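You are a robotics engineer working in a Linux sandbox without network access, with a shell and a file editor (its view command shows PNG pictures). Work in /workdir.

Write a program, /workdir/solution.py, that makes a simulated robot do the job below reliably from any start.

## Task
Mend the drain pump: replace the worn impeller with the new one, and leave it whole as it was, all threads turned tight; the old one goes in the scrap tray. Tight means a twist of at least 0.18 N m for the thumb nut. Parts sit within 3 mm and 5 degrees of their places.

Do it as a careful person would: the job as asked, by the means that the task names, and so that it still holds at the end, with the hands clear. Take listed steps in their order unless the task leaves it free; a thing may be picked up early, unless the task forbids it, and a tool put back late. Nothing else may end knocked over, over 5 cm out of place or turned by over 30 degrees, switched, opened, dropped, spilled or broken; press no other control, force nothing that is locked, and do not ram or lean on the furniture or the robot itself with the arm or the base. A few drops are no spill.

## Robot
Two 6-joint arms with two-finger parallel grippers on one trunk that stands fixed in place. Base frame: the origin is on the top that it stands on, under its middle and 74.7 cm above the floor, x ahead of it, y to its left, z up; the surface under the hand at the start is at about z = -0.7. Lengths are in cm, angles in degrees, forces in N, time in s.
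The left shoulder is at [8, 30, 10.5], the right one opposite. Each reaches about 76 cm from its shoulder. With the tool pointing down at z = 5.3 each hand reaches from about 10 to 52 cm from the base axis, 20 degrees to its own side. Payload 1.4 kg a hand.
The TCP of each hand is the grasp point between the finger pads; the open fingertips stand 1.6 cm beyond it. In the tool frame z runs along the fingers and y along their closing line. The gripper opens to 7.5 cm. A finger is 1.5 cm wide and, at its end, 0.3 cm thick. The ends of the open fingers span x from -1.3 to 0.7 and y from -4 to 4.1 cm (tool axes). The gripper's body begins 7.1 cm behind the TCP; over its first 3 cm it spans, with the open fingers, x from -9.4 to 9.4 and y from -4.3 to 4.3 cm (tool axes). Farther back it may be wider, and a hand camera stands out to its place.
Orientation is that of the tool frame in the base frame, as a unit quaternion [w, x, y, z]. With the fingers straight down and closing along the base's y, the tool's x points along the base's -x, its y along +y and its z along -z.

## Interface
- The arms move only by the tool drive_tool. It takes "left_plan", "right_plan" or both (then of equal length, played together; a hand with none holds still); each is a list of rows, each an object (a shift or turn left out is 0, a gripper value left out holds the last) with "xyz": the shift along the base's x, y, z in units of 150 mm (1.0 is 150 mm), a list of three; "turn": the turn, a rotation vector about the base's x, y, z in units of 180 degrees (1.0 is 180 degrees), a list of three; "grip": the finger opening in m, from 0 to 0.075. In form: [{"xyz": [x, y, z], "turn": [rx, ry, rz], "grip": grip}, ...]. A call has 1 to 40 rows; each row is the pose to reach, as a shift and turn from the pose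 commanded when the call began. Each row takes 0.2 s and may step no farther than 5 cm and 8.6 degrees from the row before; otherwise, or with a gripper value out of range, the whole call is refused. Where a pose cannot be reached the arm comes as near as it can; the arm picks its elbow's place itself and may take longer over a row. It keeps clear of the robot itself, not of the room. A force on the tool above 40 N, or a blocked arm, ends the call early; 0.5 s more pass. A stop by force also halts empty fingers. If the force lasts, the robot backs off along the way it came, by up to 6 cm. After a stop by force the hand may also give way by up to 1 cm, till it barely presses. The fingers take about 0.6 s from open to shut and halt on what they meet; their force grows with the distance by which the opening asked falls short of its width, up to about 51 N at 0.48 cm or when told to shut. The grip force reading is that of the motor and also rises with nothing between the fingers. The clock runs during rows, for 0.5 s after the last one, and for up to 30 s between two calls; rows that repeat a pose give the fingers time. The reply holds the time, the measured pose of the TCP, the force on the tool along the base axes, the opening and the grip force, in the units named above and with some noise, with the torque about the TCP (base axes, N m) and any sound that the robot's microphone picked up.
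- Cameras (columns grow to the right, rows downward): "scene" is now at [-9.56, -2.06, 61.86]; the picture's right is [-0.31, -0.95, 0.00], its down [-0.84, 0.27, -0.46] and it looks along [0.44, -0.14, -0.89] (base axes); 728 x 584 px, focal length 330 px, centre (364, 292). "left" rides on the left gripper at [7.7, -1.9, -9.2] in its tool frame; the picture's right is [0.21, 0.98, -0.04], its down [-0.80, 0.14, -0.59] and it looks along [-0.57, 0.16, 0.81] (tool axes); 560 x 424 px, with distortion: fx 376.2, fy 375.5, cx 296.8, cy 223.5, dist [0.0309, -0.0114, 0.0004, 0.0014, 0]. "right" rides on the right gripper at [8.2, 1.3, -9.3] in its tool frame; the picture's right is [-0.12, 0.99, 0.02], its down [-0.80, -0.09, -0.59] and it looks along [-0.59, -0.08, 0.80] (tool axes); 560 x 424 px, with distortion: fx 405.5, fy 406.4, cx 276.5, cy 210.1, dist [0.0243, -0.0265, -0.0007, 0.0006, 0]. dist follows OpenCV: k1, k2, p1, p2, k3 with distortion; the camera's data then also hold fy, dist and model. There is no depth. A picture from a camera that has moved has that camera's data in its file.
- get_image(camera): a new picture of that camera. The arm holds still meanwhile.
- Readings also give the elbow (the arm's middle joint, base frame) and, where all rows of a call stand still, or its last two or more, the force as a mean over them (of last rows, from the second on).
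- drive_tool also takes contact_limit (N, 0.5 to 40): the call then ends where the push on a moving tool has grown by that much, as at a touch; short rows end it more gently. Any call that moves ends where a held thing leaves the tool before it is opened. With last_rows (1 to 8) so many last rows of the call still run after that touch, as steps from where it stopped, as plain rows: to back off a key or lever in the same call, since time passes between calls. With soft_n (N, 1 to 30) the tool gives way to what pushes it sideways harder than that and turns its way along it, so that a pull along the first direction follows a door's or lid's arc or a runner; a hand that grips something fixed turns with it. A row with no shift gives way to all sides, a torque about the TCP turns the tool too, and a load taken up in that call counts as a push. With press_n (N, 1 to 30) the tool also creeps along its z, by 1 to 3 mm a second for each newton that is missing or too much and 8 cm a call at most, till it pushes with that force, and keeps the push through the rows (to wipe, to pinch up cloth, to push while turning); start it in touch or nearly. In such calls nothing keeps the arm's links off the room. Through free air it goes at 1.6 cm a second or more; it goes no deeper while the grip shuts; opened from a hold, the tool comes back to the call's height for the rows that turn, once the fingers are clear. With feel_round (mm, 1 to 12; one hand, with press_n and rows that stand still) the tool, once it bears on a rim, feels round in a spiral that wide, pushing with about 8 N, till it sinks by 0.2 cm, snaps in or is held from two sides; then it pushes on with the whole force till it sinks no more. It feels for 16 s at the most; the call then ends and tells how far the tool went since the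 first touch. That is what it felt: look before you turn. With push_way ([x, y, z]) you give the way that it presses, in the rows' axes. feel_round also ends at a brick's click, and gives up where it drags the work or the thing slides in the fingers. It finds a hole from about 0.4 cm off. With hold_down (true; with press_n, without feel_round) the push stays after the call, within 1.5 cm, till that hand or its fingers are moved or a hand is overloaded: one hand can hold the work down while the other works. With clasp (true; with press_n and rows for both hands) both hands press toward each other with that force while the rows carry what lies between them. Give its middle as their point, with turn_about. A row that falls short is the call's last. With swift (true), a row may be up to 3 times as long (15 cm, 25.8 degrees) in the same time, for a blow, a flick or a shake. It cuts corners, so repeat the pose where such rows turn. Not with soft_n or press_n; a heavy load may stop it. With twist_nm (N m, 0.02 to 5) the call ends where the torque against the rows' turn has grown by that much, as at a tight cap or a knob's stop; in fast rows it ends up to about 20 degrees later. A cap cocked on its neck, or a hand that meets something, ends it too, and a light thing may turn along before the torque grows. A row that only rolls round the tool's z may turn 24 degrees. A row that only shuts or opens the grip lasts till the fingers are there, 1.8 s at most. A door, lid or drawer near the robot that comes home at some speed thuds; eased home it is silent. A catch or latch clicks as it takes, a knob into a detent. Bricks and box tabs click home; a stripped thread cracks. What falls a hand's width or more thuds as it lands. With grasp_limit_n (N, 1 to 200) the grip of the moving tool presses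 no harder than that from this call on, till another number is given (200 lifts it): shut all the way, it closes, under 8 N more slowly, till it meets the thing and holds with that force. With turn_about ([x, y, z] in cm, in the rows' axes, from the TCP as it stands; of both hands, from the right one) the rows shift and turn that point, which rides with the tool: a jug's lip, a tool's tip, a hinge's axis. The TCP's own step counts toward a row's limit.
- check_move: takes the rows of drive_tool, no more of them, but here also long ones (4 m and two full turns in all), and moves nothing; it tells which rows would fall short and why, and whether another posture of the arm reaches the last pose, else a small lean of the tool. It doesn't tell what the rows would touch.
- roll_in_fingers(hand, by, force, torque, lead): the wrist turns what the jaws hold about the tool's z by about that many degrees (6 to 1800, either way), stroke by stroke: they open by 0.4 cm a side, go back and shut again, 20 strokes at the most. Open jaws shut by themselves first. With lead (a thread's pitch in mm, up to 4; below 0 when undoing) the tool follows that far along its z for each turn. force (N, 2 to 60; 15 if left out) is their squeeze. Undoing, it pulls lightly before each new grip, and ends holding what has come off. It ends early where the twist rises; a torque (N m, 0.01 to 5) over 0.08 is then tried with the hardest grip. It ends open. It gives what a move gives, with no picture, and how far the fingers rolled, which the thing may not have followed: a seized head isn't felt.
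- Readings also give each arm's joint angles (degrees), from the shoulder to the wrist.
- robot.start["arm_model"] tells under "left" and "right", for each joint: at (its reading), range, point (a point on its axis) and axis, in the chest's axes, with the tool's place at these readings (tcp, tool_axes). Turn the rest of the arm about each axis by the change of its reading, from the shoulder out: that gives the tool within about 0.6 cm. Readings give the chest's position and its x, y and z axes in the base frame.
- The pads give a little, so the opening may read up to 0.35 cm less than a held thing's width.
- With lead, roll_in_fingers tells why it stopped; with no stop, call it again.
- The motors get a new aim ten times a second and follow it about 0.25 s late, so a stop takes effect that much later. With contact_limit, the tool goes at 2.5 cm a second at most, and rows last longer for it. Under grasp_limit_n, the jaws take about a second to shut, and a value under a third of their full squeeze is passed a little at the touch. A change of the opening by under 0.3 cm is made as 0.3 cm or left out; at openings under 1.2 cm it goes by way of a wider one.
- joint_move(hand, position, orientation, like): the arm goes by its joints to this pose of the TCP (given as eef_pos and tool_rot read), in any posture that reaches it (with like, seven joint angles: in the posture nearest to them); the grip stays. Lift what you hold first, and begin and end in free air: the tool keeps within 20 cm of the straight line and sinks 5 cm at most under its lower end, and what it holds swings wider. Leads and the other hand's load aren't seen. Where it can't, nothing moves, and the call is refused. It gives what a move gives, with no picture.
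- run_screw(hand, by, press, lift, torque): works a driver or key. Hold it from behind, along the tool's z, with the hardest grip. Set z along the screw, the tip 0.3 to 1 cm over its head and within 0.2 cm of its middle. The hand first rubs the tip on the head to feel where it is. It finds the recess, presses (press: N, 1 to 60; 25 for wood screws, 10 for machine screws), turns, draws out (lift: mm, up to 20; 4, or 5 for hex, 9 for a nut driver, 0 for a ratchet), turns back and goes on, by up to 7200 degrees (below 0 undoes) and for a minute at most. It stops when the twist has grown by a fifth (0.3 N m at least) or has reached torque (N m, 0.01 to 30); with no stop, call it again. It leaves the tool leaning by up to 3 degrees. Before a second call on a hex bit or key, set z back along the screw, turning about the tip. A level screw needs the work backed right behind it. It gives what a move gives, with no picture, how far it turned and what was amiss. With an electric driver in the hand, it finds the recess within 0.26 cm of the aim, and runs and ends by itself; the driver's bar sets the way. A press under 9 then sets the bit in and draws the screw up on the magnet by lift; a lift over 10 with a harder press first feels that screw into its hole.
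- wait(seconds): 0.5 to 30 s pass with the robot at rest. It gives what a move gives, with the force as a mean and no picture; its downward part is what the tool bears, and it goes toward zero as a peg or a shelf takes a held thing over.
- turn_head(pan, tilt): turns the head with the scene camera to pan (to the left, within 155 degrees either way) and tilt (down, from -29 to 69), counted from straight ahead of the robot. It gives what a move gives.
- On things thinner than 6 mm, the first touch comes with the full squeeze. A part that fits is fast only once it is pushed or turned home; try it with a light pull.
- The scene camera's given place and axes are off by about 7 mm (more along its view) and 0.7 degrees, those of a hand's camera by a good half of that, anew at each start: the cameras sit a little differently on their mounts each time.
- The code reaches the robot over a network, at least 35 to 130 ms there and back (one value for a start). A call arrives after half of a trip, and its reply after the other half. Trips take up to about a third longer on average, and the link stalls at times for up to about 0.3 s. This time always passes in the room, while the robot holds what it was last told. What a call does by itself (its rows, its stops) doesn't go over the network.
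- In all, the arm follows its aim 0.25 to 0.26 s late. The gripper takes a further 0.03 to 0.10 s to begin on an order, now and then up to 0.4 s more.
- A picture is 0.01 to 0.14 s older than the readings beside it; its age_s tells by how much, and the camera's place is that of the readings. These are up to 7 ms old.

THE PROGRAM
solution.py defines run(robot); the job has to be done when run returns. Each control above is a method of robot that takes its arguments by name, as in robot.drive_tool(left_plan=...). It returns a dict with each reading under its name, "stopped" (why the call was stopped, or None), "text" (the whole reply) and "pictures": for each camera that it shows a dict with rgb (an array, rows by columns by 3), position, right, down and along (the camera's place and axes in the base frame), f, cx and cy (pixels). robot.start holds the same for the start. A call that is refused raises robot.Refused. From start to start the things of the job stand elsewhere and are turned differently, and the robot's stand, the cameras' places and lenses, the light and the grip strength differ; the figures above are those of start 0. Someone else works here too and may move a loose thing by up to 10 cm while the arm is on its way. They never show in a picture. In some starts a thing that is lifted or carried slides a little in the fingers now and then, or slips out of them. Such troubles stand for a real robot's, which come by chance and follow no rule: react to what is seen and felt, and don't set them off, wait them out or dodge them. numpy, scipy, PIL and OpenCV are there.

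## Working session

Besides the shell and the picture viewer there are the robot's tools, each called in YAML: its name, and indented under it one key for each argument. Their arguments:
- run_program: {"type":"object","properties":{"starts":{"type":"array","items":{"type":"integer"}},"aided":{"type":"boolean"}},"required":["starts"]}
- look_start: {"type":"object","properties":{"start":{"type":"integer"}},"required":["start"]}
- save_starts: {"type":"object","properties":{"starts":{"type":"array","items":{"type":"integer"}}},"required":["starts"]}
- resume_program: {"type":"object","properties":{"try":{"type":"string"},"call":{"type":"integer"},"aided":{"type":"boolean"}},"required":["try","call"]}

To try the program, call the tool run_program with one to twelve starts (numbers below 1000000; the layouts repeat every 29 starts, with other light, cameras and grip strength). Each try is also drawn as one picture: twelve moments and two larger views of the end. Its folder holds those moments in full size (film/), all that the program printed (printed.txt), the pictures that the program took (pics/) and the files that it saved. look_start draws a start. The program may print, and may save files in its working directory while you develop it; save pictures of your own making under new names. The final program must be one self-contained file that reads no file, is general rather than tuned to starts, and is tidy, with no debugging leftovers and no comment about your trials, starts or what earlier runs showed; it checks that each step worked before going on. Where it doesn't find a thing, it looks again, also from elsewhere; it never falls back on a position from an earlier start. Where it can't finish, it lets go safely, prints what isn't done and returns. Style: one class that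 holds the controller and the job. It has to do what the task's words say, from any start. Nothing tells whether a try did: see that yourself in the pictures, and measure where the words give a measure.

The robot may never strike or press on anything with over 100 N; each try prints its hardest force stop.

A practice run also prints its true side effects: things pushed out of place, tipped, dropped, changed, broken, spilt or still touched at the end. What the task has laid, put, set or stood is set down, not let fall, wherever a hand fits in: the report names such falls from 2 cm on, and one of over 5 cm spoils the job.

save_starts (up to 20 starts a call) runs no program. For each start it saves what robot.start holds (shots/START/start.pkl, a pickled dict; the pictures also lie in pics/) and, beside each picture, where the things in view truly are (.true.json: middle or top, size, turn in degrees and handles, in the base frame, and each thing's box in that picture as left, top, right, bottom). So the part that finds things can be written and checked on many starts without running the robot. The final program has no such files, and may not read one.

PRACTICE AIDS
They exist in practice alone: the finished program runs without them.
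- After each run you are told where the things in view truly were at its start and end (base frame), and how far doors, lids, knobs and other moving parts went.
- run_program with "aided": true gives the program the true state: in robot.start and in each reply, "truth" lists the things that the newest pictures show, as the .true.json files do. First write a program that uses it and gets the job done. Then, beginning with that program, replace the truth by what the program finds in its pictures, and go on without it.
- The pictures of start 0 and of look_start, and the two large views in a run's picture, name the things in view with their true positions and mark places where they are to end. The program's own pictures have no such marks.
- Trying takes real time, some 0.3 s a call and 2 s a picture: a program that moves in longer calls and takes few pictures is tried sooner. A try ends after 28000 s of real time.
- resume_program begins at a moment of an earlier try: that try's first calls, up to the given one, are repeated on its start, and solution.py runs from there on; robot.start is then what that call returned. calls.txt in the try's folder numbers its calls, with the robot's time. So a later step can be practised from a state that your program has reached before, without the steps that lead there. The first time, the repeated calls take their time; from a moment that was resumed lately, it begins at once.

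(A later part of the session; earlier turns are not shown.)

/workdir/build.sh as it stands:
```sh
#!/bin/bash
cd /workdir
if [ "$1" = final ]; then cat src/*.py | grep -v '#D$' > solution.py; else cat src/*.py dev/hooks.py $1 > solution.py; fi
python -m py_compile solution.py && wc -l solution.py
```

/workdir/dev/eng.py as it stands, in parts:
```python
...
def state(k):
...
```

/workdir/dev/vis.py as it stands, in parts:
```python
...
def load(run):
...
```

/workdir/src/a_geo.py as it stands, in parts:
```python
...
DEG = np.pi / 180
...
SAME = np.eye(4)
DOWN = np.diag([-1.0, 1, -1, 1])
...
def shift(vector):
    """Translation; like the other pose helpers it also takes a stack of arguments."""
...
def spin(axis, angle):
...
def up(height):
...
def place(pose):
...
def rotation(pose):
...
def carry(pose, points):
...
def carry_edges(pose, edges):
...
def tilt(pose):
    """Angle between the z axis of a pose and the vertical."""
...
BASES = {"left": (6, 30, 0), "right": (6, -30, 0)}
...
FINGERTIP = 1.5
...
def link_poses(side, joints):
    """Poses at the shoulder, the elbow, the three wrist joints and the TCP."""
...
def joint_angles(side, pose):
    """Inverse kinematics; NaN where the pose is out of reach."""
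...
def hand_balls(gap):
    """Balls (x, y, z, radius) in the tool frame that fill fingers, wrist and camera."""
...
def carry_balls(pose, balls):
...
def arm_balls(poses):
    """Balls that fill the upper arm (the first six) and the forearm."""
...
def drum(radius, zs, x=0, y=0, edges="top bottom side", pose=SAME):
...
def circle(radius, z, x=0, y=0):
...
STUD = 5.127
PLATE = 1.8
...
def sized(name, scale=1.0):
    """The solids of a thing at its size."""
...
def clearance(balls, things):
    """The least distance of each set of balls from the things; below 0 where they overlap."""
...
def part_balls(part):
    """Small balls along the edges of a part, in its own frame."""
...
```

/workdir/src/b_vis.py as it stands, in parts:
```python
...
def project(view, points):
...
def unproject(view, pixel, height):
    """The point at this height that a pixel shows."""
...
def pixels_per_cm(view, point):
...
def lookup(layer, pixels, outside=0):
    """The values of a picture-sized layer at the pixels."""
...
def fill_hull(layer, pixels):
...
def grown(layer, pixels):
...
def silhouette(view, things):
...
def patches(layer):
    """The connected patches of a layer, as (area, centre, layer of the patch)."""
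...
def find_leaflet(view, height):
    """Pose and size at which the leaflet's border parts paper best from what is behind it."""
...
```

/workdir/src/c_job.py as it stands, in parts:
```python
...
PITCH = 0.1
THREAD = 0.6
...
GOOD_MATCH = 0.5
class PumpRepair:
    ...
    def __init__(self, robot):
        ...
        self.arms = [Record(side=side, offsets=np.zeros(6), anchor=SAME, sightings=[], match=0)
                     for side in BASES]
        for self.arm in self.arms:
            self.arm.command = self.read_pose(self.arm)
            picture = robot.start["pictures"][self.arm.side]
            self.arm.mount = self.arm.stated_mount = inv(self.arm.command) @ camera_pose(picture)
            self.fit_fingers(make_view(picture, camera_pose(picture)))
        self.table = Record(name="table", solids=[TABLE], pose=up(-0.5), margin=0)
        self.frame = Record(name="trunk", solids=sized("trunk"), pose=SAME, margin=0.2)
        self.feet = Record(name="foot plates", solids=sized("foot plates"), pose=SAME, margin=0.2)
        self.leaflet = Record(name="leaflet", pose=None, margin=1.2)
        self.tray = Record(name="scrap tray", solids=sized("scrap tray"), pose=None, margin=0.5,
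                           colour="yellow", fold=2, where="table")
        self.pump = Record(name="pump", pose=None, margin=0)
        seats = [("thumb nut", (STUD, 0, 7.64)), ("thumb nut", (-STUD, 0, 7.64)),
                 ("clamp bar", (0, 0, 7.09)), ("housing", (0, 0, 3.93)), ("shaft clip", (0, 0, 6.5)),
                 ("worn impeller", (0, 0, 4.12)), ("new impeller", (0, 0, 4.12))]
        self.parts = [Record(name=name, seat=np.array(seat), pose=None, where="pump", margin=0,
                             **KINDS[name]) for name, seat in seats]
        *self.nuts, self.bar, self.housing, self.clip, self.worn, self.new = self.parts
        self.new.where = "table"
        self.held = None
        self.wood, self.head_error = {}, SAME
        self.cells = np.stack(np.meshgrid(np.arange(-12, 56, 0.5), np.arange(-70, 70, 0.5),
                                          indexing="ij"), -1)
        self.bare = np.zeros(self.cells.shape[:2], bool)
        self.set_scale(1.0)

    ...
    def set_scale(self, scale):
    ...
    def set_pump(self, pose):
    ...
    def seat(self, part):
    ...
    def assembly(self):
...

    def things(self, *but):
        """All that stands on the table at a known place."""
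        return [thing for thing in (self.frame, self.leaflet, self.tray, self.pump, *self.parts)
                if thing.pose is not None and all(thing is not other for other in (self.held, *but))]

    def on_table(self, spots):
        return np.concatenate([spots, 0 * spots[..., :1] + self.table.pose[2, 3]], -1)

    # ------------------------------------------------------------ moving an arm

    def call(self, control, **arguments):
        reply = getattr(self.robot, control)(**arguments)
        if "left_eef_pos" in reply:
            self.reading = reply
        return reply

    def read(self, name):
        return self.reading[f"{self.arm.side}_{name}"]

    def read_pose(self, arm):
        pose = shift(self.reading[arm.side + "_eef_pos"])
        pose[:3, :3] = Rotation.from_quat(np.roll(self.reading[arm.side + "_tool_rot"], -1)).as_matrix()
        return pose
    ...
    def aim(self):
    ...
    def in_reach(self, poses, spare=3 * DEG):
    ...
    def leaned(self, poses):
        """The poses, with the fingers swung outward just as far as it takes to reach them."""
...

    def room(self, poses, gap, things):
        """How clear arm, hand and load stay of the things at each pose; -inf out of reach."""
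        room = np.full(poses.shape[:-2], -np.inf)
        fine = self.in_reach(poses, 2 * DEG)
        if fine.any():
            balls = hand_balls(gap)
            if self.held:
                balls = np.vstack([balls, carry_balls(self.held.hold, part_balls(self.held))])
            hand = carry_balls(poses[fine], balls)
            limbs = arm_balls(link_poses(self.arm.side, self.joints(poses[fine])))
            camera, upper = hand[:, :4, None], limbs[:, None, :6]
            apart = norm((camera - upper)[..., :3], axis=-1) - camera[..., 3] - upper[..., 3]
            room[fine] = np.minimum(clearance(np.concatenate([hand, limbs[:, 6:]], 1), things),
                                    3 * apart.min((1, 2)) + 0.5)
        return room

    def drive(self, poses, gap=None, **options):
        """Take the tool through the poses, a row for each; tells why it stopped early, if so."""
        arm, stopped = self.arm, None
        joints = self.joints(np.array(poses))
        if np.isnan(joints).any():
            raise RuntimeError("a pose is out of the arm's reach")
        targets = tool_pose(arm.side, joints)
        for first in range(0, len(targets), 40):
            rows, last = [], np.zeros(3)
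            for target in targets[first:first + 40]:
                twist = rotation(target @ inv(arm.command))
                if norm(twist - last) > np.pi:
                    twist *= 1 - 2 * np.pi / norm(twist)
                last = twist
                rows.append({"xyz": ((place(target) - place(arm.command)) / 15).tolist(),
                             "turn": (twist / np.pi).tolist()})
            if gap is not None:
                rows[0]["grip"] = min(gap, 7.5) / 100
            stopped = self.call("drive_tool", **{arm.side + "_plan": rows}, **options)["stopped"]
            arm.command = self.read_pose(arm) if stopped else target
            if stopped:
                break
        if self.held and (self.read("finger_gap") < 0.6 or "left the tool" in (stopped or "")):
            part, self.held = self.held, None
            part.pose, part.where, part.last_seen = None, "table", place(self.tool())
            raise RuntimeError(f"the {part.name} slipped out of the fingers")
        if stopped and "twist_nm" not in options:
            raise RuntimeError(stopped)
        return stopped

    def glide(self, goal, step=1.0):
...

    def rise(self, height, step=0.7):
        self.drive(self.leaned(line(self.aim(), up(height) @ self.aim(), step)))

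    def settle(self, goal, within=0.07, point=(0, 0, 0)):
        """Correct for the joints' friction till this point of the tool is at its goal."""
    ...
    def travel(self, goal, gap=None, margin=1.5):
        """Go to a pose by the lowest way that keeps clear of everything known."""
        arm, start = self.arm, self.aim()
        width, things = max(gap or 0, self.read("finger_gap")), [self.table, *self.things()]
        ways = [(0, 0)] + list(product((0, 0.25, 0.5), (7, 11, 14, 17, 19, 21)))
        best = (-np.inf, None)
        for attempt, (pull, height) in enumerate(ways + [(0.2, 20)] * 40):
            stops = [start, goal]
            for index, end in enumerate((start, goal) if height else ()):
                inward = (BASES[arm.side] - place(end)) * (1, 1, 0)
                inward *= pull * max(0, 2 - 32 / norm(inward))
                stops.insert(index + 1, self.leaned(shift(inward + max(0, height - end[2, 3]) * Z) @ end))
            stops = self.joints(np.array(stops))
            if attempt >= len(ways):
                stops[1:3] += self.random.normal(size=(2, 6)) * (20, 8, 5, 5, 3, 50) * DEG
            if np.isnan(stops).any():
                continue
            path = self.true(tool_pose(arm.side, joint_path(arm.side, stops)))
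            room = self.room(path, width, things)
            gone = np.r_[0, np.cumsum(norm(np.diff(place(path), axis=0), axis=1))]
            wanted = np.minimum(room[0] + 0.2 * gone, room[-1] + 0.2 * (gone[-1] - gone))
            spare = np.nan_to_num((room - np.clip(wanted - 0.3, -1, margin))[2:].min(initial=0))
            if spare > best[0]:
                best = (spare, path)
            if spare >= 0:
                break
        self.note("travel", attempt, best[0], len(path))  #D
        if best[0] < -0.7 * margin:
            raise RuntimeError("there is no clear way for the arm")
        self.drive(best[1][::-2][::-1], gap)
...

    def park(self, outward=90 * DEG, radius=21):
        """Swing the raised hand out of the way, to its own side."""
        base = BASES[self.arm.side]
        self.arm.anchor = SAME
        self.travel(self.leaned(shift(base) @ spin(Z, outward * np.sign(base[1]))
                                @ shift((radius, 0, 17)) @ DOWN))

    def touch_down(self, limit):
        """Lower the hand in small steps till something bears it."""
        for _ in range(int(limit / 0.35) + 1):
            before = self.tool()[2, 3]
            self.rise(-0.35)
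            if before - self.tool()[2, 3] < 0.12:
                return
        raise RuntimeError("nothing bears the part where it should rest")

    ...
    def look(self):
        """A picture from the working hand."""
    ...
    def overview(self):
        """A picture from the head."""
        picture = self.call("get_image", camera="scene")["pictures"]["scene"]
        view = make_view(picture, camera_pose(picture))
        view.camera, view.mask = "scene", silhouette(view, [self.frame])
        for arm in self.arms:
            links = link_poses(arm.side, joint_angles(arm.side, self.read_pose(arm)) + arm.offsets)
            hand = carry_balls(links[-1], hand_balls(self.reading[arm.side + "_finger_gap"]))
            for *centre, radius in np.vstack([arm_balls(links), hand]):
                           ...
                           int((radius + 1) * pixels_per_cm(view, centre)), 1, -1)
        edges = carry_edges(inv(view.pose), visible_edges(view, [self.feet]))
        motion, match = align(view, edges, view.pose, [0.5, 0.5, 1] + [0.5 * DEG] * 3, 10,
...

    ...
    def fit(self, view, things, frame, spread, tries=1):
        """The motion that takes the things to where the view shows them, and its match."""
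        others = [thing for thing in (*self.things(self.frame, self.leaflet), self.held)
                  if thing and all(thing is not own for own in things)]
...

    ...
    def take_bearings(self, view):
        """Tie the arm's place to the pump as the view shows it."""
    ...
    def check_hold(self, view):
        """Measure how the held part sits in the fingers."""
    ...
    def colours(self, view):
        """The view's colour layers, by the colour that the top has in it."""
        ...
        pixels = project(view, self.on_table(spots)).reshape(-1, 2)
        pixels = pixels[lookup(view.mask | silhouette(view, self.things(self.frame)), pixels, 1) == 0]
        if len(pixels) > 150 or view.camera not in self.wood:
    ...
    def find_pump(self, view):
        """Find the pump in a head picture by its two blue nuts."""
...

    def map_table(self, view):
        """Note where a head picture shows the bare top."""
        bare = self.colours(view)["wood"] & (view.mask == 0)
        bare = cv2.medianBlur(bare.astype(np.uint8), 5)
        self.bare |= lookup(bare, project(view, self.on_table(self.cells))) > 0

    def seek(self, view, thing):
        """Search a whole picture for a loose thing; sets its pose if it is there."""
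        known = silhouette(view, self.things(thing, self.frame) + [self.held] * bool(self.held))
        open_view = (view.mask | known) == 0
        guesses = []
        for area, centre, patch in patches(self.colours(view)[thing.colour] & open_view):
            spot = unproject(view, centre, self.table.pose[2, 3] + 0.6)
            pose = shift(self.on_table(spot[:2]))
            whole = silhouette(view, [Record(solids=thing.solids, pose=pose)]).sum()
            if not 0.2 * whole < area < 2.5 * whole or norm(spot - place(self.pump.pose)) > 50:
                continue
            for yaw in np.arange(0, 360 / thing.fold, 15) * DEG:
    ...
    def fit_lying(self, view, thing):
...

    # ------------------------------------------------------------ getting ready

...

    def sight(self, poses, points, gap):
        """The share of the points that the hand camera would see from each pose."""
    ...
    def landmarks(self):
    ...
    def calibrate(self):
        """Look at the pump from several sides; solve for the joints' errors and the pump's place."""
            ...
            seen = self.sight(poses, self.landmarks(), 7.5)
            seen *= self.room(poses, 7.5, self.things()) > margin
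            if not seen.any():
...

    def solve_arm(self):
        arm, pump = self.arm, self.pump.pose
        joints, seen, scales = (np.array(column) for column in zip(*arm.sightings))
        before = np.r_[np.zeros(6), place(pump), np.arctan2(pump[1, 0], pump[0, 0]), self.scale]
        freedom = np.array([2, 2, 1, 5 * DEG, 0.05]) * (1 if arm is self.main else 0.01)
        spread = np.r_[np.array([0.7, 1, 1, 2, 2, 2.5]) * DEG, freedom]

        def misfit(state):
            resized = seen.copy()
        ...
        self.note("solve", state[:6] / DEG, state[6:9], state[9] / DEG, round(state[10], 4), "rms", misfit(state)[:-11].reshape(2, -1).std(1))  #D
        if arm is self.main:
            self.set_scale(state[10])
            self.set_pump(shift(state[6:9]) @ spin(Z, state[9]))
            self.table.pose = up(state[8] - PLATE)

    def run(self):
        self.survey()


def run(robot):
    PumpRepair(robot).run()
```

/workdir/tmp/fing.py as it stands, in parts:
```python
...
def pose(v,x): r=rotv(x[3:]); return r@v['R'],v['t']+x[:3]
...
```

View /workdir/tmp/s.png

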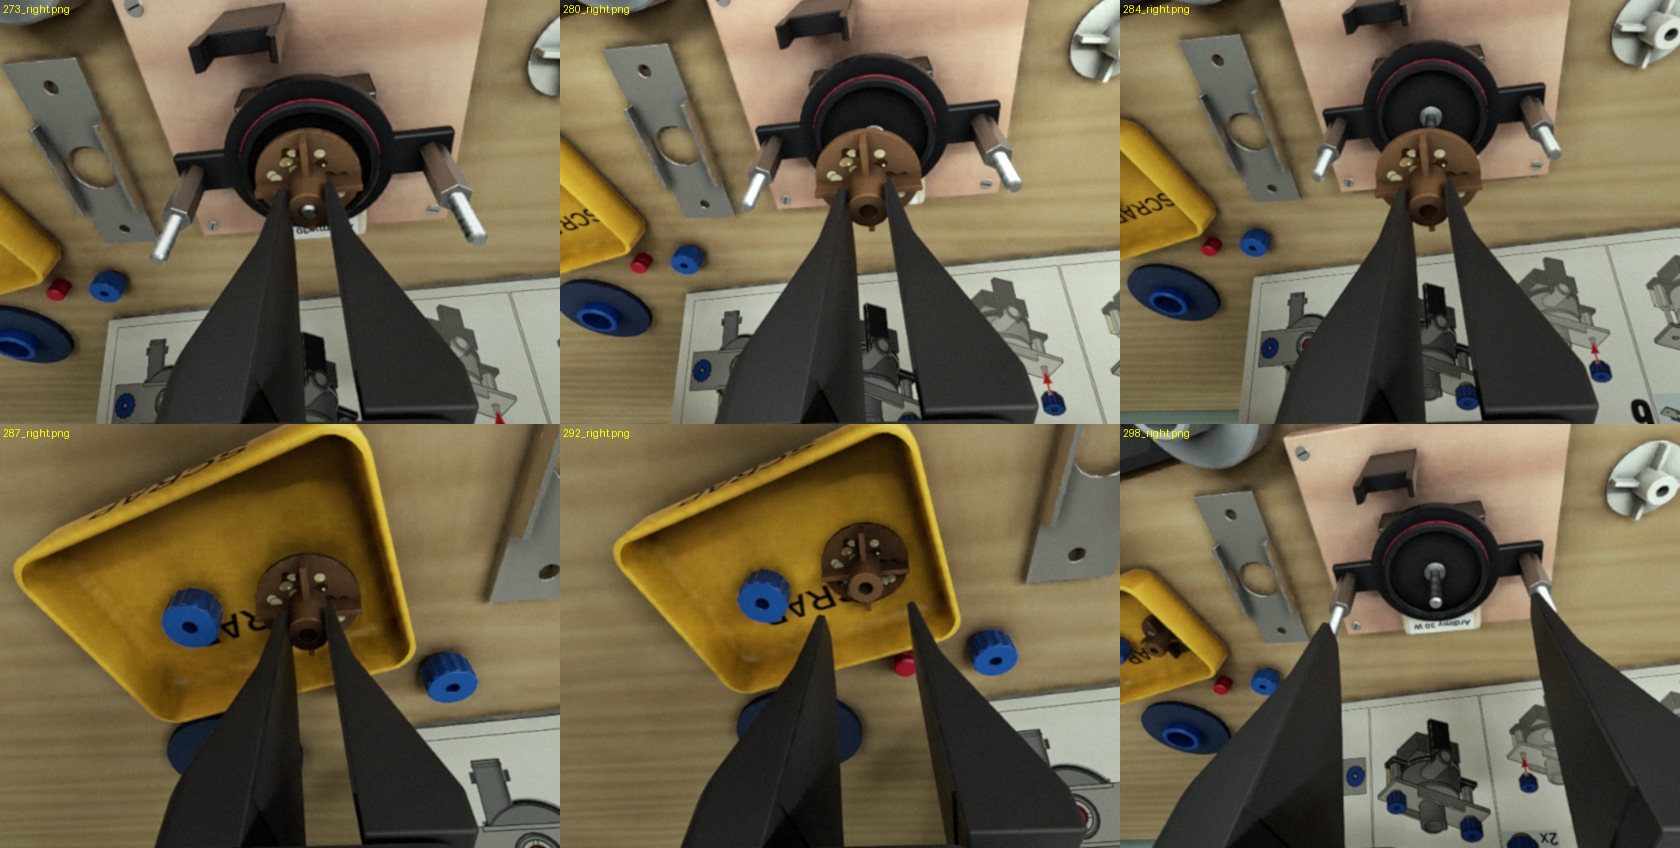

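```bash
cd /workdir && python - <<'E'
c=open('src/c_job.py').read()
def rep(a,b,n=1):
    global c
    assert c.count(a)>=1,a
    assert n==0 or c.count(a)==n,(c.count(a),a)
    c=c.replace(a,b)
def cut(a,b,new):
    global c
    i=c.index(a); j=c.index(b,i); c=c[:i]+new+c[j:]
rep('self.frame = Record(name="trunk"','self.trunk = Record(name="trunk"')
rep('pose=None, margin=1.2)','pose=None, margin=0.6)')
rep('''        self.held = None
        self.wood, self.head_error = {}, SAME
''','''        self.held, self.strangers, self.wood = None, [], {}
''')
cut('    def things(self','    def on_table','''    def things(self, *but):
        """The things of the job that stand at a known place."""
        return [thing for thing in (self.leaflet, self.tray, self.pump, *self.parts)
                if thing.pose is not None and all(thing is not other for other in (self.held, *but))]

    def obstacles(self, *but):
        """All that the working arm has to keep clear of, apart from the table."""
        idle = [drum(radius, (z - radius, z + radius), x, y)
                for x, y, z, radius in self.body(self.other_arm()) if radius > 0.7]
        return [*self.things(*but), self.trunk, self.feet, *self.strangers,
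                Record(solids=idle, pose=SAME, margin=0)]

    def other_arm(self):
        return self.arms[self.arm is self.arms[0]]

    def body(self, arm):
        """Balls that fill an arm and its hand as they stand."""
        links = link_poses(arm.side, joint_angles(arm.side, self.read_pose(arm)) + arm.offsets)
        hand = carry_balls(links[-1], hand_balls(self.reading[arm.side + "_finger_gap"]))
        return np.vstack([arm_balls(links), hand])

''')
rep('''        reply = getattr(self.robot, control)(**arguments)
''','''        try:
            reply = getattr(self.robot, control)(**arguments)
        except self.robot.Refused as refusal:
            raise RuntimeError(f"{control} was refused: {refusal}") from refusal
''')
rep('def room(self, poses, gap, things):','def room(self, poses, gap, things, load=None):')
rep('''            if self.held:
                balls = np.vstack([balls, carry_balls(self.held.hold, part_balls(self.held))])
''','''            if load:
                balls = np.vstack([balls, carry_balls(load.hold, part_balls(load))])
''')
rep('''((place(target) - place(arm.command)) / 15).tolist(),
                             "turn": (twist / np.pi).tolist()})''','''((place(target) - place(arm.command)) / 15).round(7).tolist(),
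                             "turn": (twist / np.pi).round(7).tolist()})''')
rep('''    def rise(self''','''    def grip(self, gap):
        self.drive([self.aim()], gap)

    def rise(self''')
rep('[self.table, *self.things()]','[self.table, *self.obstacles()]')
rep('room = self.room(path, width, things)','room = self.room(path, width, things, self.held)')
rep('np.clip(wanted - 0.3, -1, margin)','np.clip(wanted - 0.3, -3, margin)')
cut('    def park(self','    def touch_down','''    def park(self, inward=0):
        """Draw the hand up and back, swung by this angle toward the other arm."""
        base = BASES[self.arm.side]
        self.travel(self.leaned(shift(base) @ spin(Z, -inward * np.sign(base[1]))
                                @ shift((19, 0, 19)) @ DOWN))

''')
cut('''        view.camera, view.mask = "scene"''','''        edges = carry_edges(inv(view.pose), vis''','''        view.camera, view.mask = "scene", silhouette(view, [self.trunk])
        for *centre, radius in np.vstack([self.body(arm) for arm in self.arms]):
            cv2.circle(view.mask, project(view, [centre])[0].astype(int).tolist(),
                       int((radius + 1) * pixels_per_cm(view, centre)), 1, -1)
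''')
rep('(*self.things(self.frame, self.leaflet), self.held)','(*self.things(self.leaflet), self.held)')
rep('self.things(self.frame))','self.things())')
rep('self.things(thing, self.frame)','self.things(thing)')
rep('self.room(poses, 7.5, self.things())','self.room(poses, 7.5, self.obstacles())')
cut('    def map_table(self','    def seek(','''    def map_table(self, view):
        """Note where a head picture shows the bare top, and where things that aren't the job's."""
        wood = cv2.medianBlur(self.colours(view)["wood"].astype(np.uint8), 5)
        known = silhouette(view, [*self.things(), self.feet] + [self.held] * bool(self.held))
        covered = grown(view.mask | known, 2)
        pixels = project(view, self.on_table(self.cells))
        self.bare = np.where(lookup(covered, pixels, 1), self.bare, lookup(wood, pixels) > 0)
        self.strangers = [stranger for stranger in self.strangers
                          if not lookup(wood > covered, project(view, [place(stranger.pose)]))]
        for area, centre, patch in patches(grown(grown(wood | covered, 6) == 0, 6)):
            spot = unproject(view, centre, self.table.pose[2, 3] + 2)
            radius = np.sqrt(area / np.pi) / pixels_per_cm(view, spot)
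            if 2 < radius < 6 and wood[grown(patch, 6) > patch].mean() > 0.4:
                self.strangers = [other for other in self.strangers if norm(place(other.pose) - spot) > 2]
                self.strangers.append(Record(solids=[drum(radius, (-2, 4))], pose=shift(spot), margin=0))

''')
cut('    # ------------------------------------------------------------ getting ready','    def sight(','''    def find(self, thing):
        """Look for a loose thing, drawing the arm aside till a camera shows it."""
        for inward in (None, 0, 50 * DEG, 95 * DEG):
            if inward is not None:
                self.park(inward)
            view = self.overview()
            if self.seek(view, thing) or self.seek(self.look(), thing):
                self.map_table(view)
                return
        raise RuntimeError(f"the {thing.name} is not to be seen")

    # ------------------------------------------------------------ getting ready

    def survey(self):
        """Find the things of the job and calibrate the nearer arm on the pump."""
        views = [self.overview()]
        self.leaflet.pose, size = find_leaflet(views[0], self.table.pose[2, 3])
        self.leaflet.solids = sized("leaflet", size)
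        self.arm = self.arms[int(self.reading["head pan, tilt"][0] < 0)]
        swings = [45, 85, 0]
        while not self.find_pump(views[-1]):
            if not swings:
                raise RuntimeError("the pump is not to be seen")
            self.rise(19 - self.tool()[2, 3])
            self.park(swings.pop(0) * DEG)
            views.append(self.overview())
        self.rough_pump = self.pump.pose
        self.arm = self.main = min(self.arms, key=lambda arm: norm(place(self.pump.pose) - BASES[arm.side]))
        self.calibrate()
        views.append(self.overview())
        for thing in (self.tray, self.new):
            if not any(self.seek(view, thing) for view in views[::-1]):
                self.find(thing)
        for view in views:
            self.map_table(view)

    def use(self, arm):
        """Go on with this arm."""
        if arm is not self.arm:
            self.park()
            self.arm = arm

''')
cut('    def solve_arm(self','        def misfit','''    def solve_arm(self):
        arm, pump = self.arm, self.rough_pump
        joints, seen, scales = (np.array(column) for column in zip(*arm.sightings))
        before = np.r_[np.zeros(6), place(pump), np.arctan2(pump[1, 0], pump[0, 0]), scales[0]]
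        spread = np.r_[np.array([1.5, 1, 1, 2, 2, 2.5]) * DEG, 0.3, 0.3, 0.3, DEG, 0.03]

''')
cut('''        if arm is self.main:
            self.set_scale(state[10])''','def run(robot)','''        self.set_scale(state[10])
        self.set_pump(shift(state[6:9]) @ spin(Z, state[9]))
        self.table.pose = up(state[8] - PLATE)

    # ------------------------------------------------------------ taking a part

    def rate(self, poses, gap, part):
        """How good the hand's poses at a part are: clear of all else, and easy on the wrist."""
        near = [thing for thing in self.assembly() if thing is not part]
        close = self.room(poses, gap, near)
        far = np.minimum(self.room(poses, gap, self.obstacles(part, *near)),
                         self.room(self.leaned(up(part.free) @ poses), gap, self.obstacles(part, *near)))
        worth = 3 * np.minimum(close, 0.5) + np.minimum(far, 2.5) - 0.4 * abs(self.joints(poses)[:, 5])
        return np.where(np.minimum(close, far) > -0.3, worth, -np.inf)

    def best_at_pump(self, poses, gap, part):
        worth = self.rate(poses, gap, part) + 3 * self.sight(up(2) @ poses, self.landmarks(), gap)
        if np.isinf(worth.max()):
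            raise RuntimeError(f"there is no room for the hand at the {part.name}")
        return worth.argmax()

    def opening(self, part):
        return part.width * self.scale + 1.5

    def grasps(self, part):
        """The tool's poses in the frame of a part at which the fingers can take it."""
        angles = np.arange(0, 360, 180 if part is self.bar else 15) * DEG
        return spin(Z, angles) @ shift((-0.15, 0, part.tips * self.scale + FINGERTIP)) @ DOWN

    def reach_into_pump(self, part):
        """Bring the open fingers round a part that sits on the pump."""
        grasps, gap = self.grasps(part), self.opening(part)
        grasp = grasps[self.best_at_pump(part.pose @ grasps, gap, part)]
        self.travel(up(part.free) @ part.pose @ grasp, gap)
        if not self.take_bearings(self.look()):
            raise RuntimeError(f"the pump doesn't look as it should at the {part.name}")
        self.glide(part.pose @ grasp)
        self.settle(part.pose @ grasp, 0.1)
        self.take_bearings(self.look())

    def reach_for(self, part):
        """Bring the open fingers round a part that lies loose, following it if it is moved."""
        grasps, gap = self.grasps(part), self.opening(part)
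        for _ in range(6):
            if part.pose is None:
                self.find(part)
            worth = self.rate(part.pose @ grasps, gap, part)
            if np.isinf(worth.max()):
                raise RuntimeError(f"the hand can't get at the {part.name}")
            grasp = grasps[worth.argmax()]
            self.travel(self.leaned(up(4) @ part.pose @ grasp), gap)
            if self.follow(part) > 1:
                continue
            self.glide(up(1.8) @ part.pose @ grasp)
            self.glide(part.pose @ grasp)
            self.settle(part.pose @ grasp, 0.1)
            if self.follow(part) < 0.3:
                return
            self.rise(4)
        raise RuntimeError(f"the {part.name} is not where it was seen")

    def follow(self, thing):
        """Look at a loose thing from the hand; tells how far it is from where it was thought."""
        view, before = self.look(), place(thing.pose)
        motion, match = self.fit_lying(view, thing)
        thing.pose = motion @ thing.pose
        if match > GOOD_MATCH or self.seek(view, thing):
            return norm(place(thing.pose) - before)
        return np.inf

    def close_on(self, part):
        self.grip(0)
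        if abs(self.read("finger_gap") - part.width * self.scale) > 0.4:
            self.grip(self.opening(part))
            raise RuntimeError(f"the fingers didn't close on the {part.name}")

    def take(self, part):
        """Take a part into the hand, off the pump or from where it lies, and lift it clear."""
        if part.where == "pump":
            self.reach_into_pump(part)
            if part.name == "thumb nut":
                self.unscrew(part)
        else:
            self.reach_for(part)
        part.hold = inv(self.tool()) @ part.pose
        self.close_on(part)
        part.hold = shift(-Y * carry(part.hold, [part.tips * Z])[0]) @ part.hold
        if part is self.bar:
            part.hold = spin(Z, -np.arctan(part.hold[1, 0] / part.hold[0, 0])) @ part.hold
        self.held, part.where = part, "hand"
        self.rise(part.free, 0.4)
        self.check_hold(self.look())

    # ------------------------------------------------------------ the nuts

    def stroke(self, nut):
        """The hand's poses, counter-clockwise, over the widest turn that it can give a nut."""
        angles = np.arange(0, 720, 4) * DEG
        poses = self.seat(nut) @ spin(Z, angles) @ self.grasps(nut)[0]
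        free = self.room(poses, self.opening(nut) - 0.5, self.things(nut, self.leaflet)) > 0
        free &= self.room(poses, 0, self.obstacles(*self.assembly())) > 0.7
        free &= self.in_reach(poses, 5 * DEG)
        runs = np.flatnonzero(np.diff(np.r_[0, free, 0])).reshape(-1, 2)
        first, last = max(runs, key=np.ptp, default=(0, 0))
        self.note("stroke", 4 * (last - first))  #D
        if last - first < 8:
            raise RuntimeError("there is no room to turn the thumb nut")
        return poses[first:last]

    def swing(self, poses, gap=None, skip=5, **options):
        """Run along a stroke from where the hand is to its end."""
        here = np.argmin(norm(rotation(poses @ inv(self.aim())), axis=1))
        rows = poses[here:][::-skip][::-1]
        return self.drive([self.aim(), *rows], gap, swift=skip > 2, **options)

    def unscrew(self, nut):
        """Turn a nut back till a light pull lifts it."""
        stroke, turns = self.stroke(nut), 0
        while turns < 2 * THREAD / PITCH:
            poses = up(min(turns * PITCH, THREAD)) @ stroke
            self.swing(poses[::-1], self.opening(nut) - 0.5)
            self.close_on(nut)
            self.swing(poses)
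            turns += (len(stroke) - 1) / 90
            if turns * PITCH > THREAD + 0.02:
                before = self.tool()[2, 3]
                self.rise(0.9, 0.3)
                self.note("pull", turns, self.tool()[2, 3] - before)  #D
                if self.tool()[2, 3] - before > 0.4:
                    nut.pose = self.tool() @ inv(self.grasps(nut)[0])
                    return
                self.rise(-0.9)
        raise RuntimeError("the thumb nut doesn't come off")

    def screw_tight(self, nut):
        """Run a nut down its stud and tighten it."""
        stroke, turns = self.stroke(nut), 0
        self.held, nut.where = None, "pump"
        while turns < 2 * THREAD / PITCH:
            nut.pose = up(max(THREAD - turns * PITCH, 0)) @ self.seat(nut)
            poses = nut.pose @ inv(self.seat(nut)) @ stroke
            self.swing(poses, self.opening(nut) - 0.5)
            self.close_on(nut)
            near = turns * PITCH > THREAD - 0.2
            stopped = self.swing(poses[::-1], skip=2 if near else 5, twist_nm=0.2)
            turns += (len(stroke) - 1) / 90
            self.note("run", turns, stopped, self.read("wrist_torque"), self.read("ft_force"), self.read("finger_gap"))  #D
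            if stopped and near:
                nut.pose = self.seat(nut)
                return
        raise RuntimeError("the thumb nut doesn't get tight")

    # ------------------------------------------------------------ putting a part

    def free_poses(self, part):
        """Poses of a part on the bare top, well inside its rim, the nearest to the pump first."""
        away = norm(self.cells - place(self.pump.pose)[:2], axis=-1)
        bare = grown(grown(~self.bare, 1) == 0, 1) & (away < 50)
        top = np.zeros_like(bare)
        fill_hull(top, np.argwhere(bare)[:, ::-1])
        inside, space = (cv2.distanceTransform(layer, cv2.DIST_L2, 3) / 2 for layer in (top, bare))
        spots = self.cells[::3, ::3][((inside > 10) & (space > 2.5) & (away < 36))[::3, ::3]]
        poses = (shift(self.on_table(spots))[:, None] @ spin(Z, np.arange(0, 360, 30) * DEG)).reshape(-1, 4, 4)
        poses = poses[self.in_reach(up(5) @ poses @ inv(part.hold), 12 * DEG)]
        outline = carry(poses, part_balls(part)[:, :3])[..., :2]
        poses = poses[lookup(space, 2 * (outline - self.cells[0, 0])[..., ::-1]).min(1) > 1]
        return poses[np.argsort(norm(place(poses) - place(self.pump.pose), axis=1))]

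    def lay_down(self, part):
        """Set the held part on a free piece of the top."""
        self.map_table(self.overview())
        poses = self.free_poses(part)
        tools = poses @ inv(part.hold)
        room = self.room(tools, self.opening(part), self.obstacles(), part)
        worth = (np.minimum(room, 3) - 0.05 * norm(place(poses) - place(self.pump.pose), axis=1)
                 - 0.3 * abs(self.joints(tools)[:, 5]))
        if self.new.pose is not None and self.new is not part:
            worth += 0.4 * np.minimum(clearance(carry_balls(poses, part_balls(part)), [self.new]), 7)
        if room.max(initial=0) < 0.8:
            raise RuntimeError(f"there is no free place for the {part.name}")
        best = np.where(room < 0.8, -np.inf, worth).argmax()
        self.note("spot", part.name, len(poses), place(poses[best]), room[best], worth[best])  #D
        self.set_down(part, poses[best], "table")

    def scrap(self, part):
        """Set the held part in the scrap tray."""
        for _ in range(5):
            if self.tray.pose is None:
                self.find(self.tray)
            upright = np.array([self.tray.pose @ shift((x, 0, 0.4)) @ spin(Z, yaw * DEG) @ inv(part.hold)
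                                for x in (-2, 0, 2) for yaw in range(0, 360, 15)])
            tools = up(-5) @ self.leaned(up(5) @ upright)
            worth = (np.minimum(self.room(tools, self.opening(part), self.obstacles(), part), 2)
                     - 2 * tilt(tools @ DOWN) - 0.3 * np.nan_to_num(abs(self.joints(tools)[:, 5])))
            goal = inv(self.tray.pose) @ tools[worth.argmax()]
            self.travel(up(5) @ self.tray.pose @ goal)
            if self.follow(self.tray) < 1:
                self.set_down(part, self.tray.pose @ goal @ part.hold, "tray")
                return
        raise RuntimeError("the scrap tray is not where it was seen")

    def set_down(self, part, pose, where):
        self.travel(up(3) @ pose @ inv(part.hold))
        self.check_hold(self.look())
        tool = shift(place(pose) - place(part.pose)) @ self.tool()
        lowest = carry(tool @ part.hold, part_balls(part)[:, :3])[:, 2].min()
        self.glide(up(self.table.pose[2, 3] + 0.4 * (where == "tray") + 0.15 - lowest) @ tool)
        self.touch_down(2)
        part.pose = self.tool() @ part.hold
        self.note("down", part.name, place(part.pose), self.table.pose[2, 3])  #D
        self.let_go(where)
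        if self.follow(part) > 2:
            raise RuntimeError(f"the {part.name} doesn't lie where it was set down")

    def let_go(self, where):
        part, self.held = self.held, None
        part.where = where
        self.grip(self.opening(part))
        self.rise(part.free)

    def line_up(self, part, yaw, height):
        """Hold a part at a height over its seat, by what the hand camera shows of both."""
        for _ in range(3):
            goal = self.seat(part) @ spin(Z, yaw) @ up(height)
            self.glide(goal @ inv(part.hold))
            self.settle(goal @ inv(part.hold), point=place(part.hold))
            view = self.look()
            if not (self.take_bearings(view) and self.check_hold(view)):
                raise RuntimeError(f"the {part.name} can't be made out over the pump")
            error = inv(goal) @ part.pose
            self.note("line up", part.name, height, place(error), rotation(error) / DEG)  #D
            if norm(place(error)[:2]) < 0.1 and tilt(error) < 2 * DEG:
                return

    def ease_down(self, part, yaw, start, end, radius):
        """Lower the held part along its way to the seat, circling; tells the height it got to."""
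        share = np.linspace(0, 1, 13 if radius < 0.15 else 31)[1:]
        size = radius * np.minimum(np.minimum(2 * share, 1), 6 * (1 - share))
        angle = np.arange(len(share)) * 60 * DEG
        offsets = np.c_[size * np.cos(angle), size * np.sin(angle), start + (end - start) * share ** 0.6]
        twist = yaw + size / STUD * np.sin(angle / 2.3) * (part is self.bar)
        self.drive(self.seat(part) @ shift(offsets) @ spin(Z, twist) @ inv(part.hold))
        error = inv(self.seat(part)) @ self.tool() @ part.hold
        self.note("ease", part.name, end, radius, place(error), self.read("ft_force"))  #D
        return error[2, 3]

    def mount(self, part):
        """Fit the held part to its seat on the pump."""
        yaws = np.arange(part.fold) * 2 * np.pi / part.fold
        tools = self.seat(part) @ spin(Z, yaws) @ inv(part.hold)
        best = self.best_at_pump(tools, self.opening(part), part)
        yaw, rest = yaws[best], THREAD * (part.name == "thumb nut")
        self.travel(up(part.free * self.scale + 0.3) @ tools[best])
        self.line_up(part, yaw, part.free * self.scale)
        for gate in np.multiply(part.gates, self.scale):
            for radius in (0.08, 0.16, 0.25, 0.16, 0.33):
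                self.line_up(part, yaw, gate + 0.25)
                if self.ease_down(part, yaw, gate + 0.1, gate - 0.6, radius) < gate - 0.25:
                    break
            else:
                raise RuntimeError(f"the {part.name} doesn't go on")
        height = self.ease_down(part, yaw, gate - 0.6, rest - 0.5, 0.08)
        if part is self.clip:
            self.rise(-1.8, 0.2)
            height = (inv(self.seat(part)) @ self.tool() @ part.hold)[2, 3]
            self.rise(2)
        if height > rest + 0.2:
            raise RuntimeError(f"the {part.name} doesn't go home")
        if part.name == "thumb nut":
            self.screw_tight(part)
            self.held = part
        self.let_go("pump")
        part.pose = self.seat(part)
        view = self.look()
        self.take_bearings(view)
        self.fit_lying(view, part)

    # ------------------------------------------------------------ the whole job

    def run(self):
        self.survey()
        covers = [*self.nuts, self.bar, self.housing, self.clip]
        steps = [*((part, self.lay_down) for part in covers), (self.worn, self.scrap),
                 *((part, self.mount) for part in (self.new, *covers[::-1]))]
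        for part, put in steps:
            self.note("=== STEP", part.name, put.__name__)  #D
            self.take(part)
            put(part)
        self.park()


''')
open('src/c_job.py','w').write(c)
E
bash build.sh
```

```text
1351 solution.py
```

run_program:
  starts: [29,5,15]
  aided: true

```text
start 29: the program ran to its end; ended at 419 s after 302 calls; force stops 0; side effects: dp bar is still touched; picture: runs/017_start29/film.png
truly, at the start (base frame, cm): new impeller middle [18.8, 7.9, 0.5], turned -106.0 degrees; pump housing middle [17.3, -5.0, 8.1], turned -97.0 degrees; clamp bar middle [18.8, -5.2, 8.8], turned -97.0 degrees; thumb nut middle [19.4, -0.1, 9.6], turned 3.0 degrees; thumb nut middle [18.3, -10.2, 9.6], turned -112.0 degrees; scrap top [21.8, -32.7, -0.3], turned -82.0 degrees; scrap tray middle [21.8, -32.7, 0.8], turned -82.0 degrees; dust filter middle [35.2, -37.6, 0.2], turned -97.0 degrees; leaflet middle [44.2, -4.7, 13.6], turned -94.0 degrees; trim sleeve middle [-3.0, -38.2, 2.2], turned -97.0 degrees
truly, at the end (base frame, cm): pump housing middle [17.3, -5.0, 8.1], turned -96.0 degrees; clamp bar middle [15.0, 13.8, 2.9], turned 0.0 degrees; thumb nut middle [7.5, 9.2, 0.2], turned 114.0 degrees; worn impeller middle [22.1, -34.8, 0.9], turned 174.0 degrees; scrap top [21.8, -32.7, -0.3], turned -82.0 degrees; leaflet middle [44.2, -4.7, 13.6], turned -94.0 degrees
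CRASH ~~~^^^^^^
  File "solution.py", line 1270, in mount
    best = self.best_at_pump(tools, self.opening(part), part)
  File "solution.py", line 1038, in best_at_pump
    raise RuntimeError(f"there is no room for the hand at the {part.name}")
RuntimeError: there is no room for the hand at the clamp bar

start 5: the program ran to its end; ended at 343 s after 207 calls; force stops 0; side effects: dp impeller is still touched; picture: runs/017_start5/film.png
truly, at the start (base frame, cm): new impeller middle [30.3, -21.8, 0.5], turned -130.0 degrees; pump housing middle [27.7, -35.7, 7.9], turned -49.0 degrees; clamp bar middle [28.8, -34.7, 8.6], turned -49.0 degrees; thumb nut middle [25.6, -31.0, 9.3], turned -49.0 degrees; thumb nut middle [32.1, -38.4, 9.4], turned -155.0 degrees; scrap top [39.5, -45.2, -0.2], turned 38.0 degrees; scrap tray middle [39.5, -45.2, 0.9], turned 38.0 degrees; leaflet middle [47.1, -9.8, 12.8], turned -37.0 degrees; dust filter middle [72.9, -42.1, 0.2], turned 8.0 degrees; trim sleeve middle [42.1, -67.3, 2.3], turned -2.0 degrees
truly, at the end (base frame, cm): new impeller middle [28.8, -34.7, 6.9], turned -150.0 degrees; pump housing middle [28.7, -55.0, 2.3], turned -91.0 degrees; clamp bar middle [21.4, -16.7, 0.0], turned 60.0 degrees; shaft clip middle [19.5, -42.5, 0.0], turned -60.0 degrees; thumb nut middle [40.7, -28.0, 0.3], turned -54.0 degrees; thumb nut middle [24.2, -48.6, 0.3], turned 116.0 degrees; worn impeller middle [41.2, -43.8, 0.9], turned -72.0 degrees; scrap top [39.5, -45.2, -0.2], turned 38.0 degrees; scrap tray middle [39.5, -45.2, 0.9], turned 38.0 degrees; leaflet middle [47.1, -9.8, 12.8], turned -37.0 degrees; trim sleeve middle [42.1, -67.3, 2.3], turned -2.0 degrees
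CRASH ast):
  File "solution.py", line 1345, in run
    try: job.run()
         ~~~~~~~^^
  File "solution.py", line 1307, in run
    put(part)
    ~~~^^^^^^
  File "solution.py", line 1287, in mount
    raise RuntimeError(f"the {part.name} doesn't go home")
RuntimeError: the new impeller doesn't go home

start 15: the program ran to its end; ended at 143 s after 65 calls; force stops 0; side effects: none; picture: runs/017_start15/film.png
truly, at the start (base frame, cm): new impeller middle [13.9, 5.3, 0.7], turned -96.0 degrees; pump housing middle [13.1, 16.9, 8.0], turned -91.0 degrees; clamp bar middle [14.5, 16.9, 8.7], turned -91.0 degrees; thumb nut middle [14.6, 21.7, 9.6], turned -148.0 degrees; thumb nut middle [14.5, 12.0, 9.6], turned -140.0 degrees; scrap top [19.6, -11.5, 0.0], turned -95.0 degrees; leaflet middle [42.6, 24.4, 12.5], turned -96.0 degrees; dust filter middle [34.5, -15.4, 0.5], turned -36.0 degrees; scrap tray middle [19.6, -11.5, 1.1], turned -95.0 degrees
truly, at the end (base frame, cm): new impeller middle [13.9, 5.3, 0.7], turned -96.0 degrees; pump housing middle [13.1, 16.9, 8.0], turned -91.0 degrees; clamp bar middle [14.5, 16.9, 8.7], turned -91.0 degrees; thumb nut middle [14.6, 21.7, 9.6], turned -148.0 degrees; scrap top [19.6, -11.5, 0.0], turned -95.0 degrees; dust filter middle [34.5, -15.4, 0.5], turned -36.0 degrees; leaflet middle [42.6, 24.4, 12.5], turned -96.0 degrees; scrap tray middle [19.6, -11.5, 1.1], turned -95.0 degrees; trim sleeve middle [-4.6, -13.5, 2.5], turned -127.0 degrees
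CRASH , line 1334, in _c
    _N[0]+=1; r=_call(self,control,**k)
                ~~~~~^^^^^^^^^^^^^^^^^^
  File "solution.py", line 582, in call
    raise RuntimeError(f"{control} was refused: {refusal}") from refusal
RuntimeError: drive_tool was refused: row 2 steps farther than a row can; nothing moved
```

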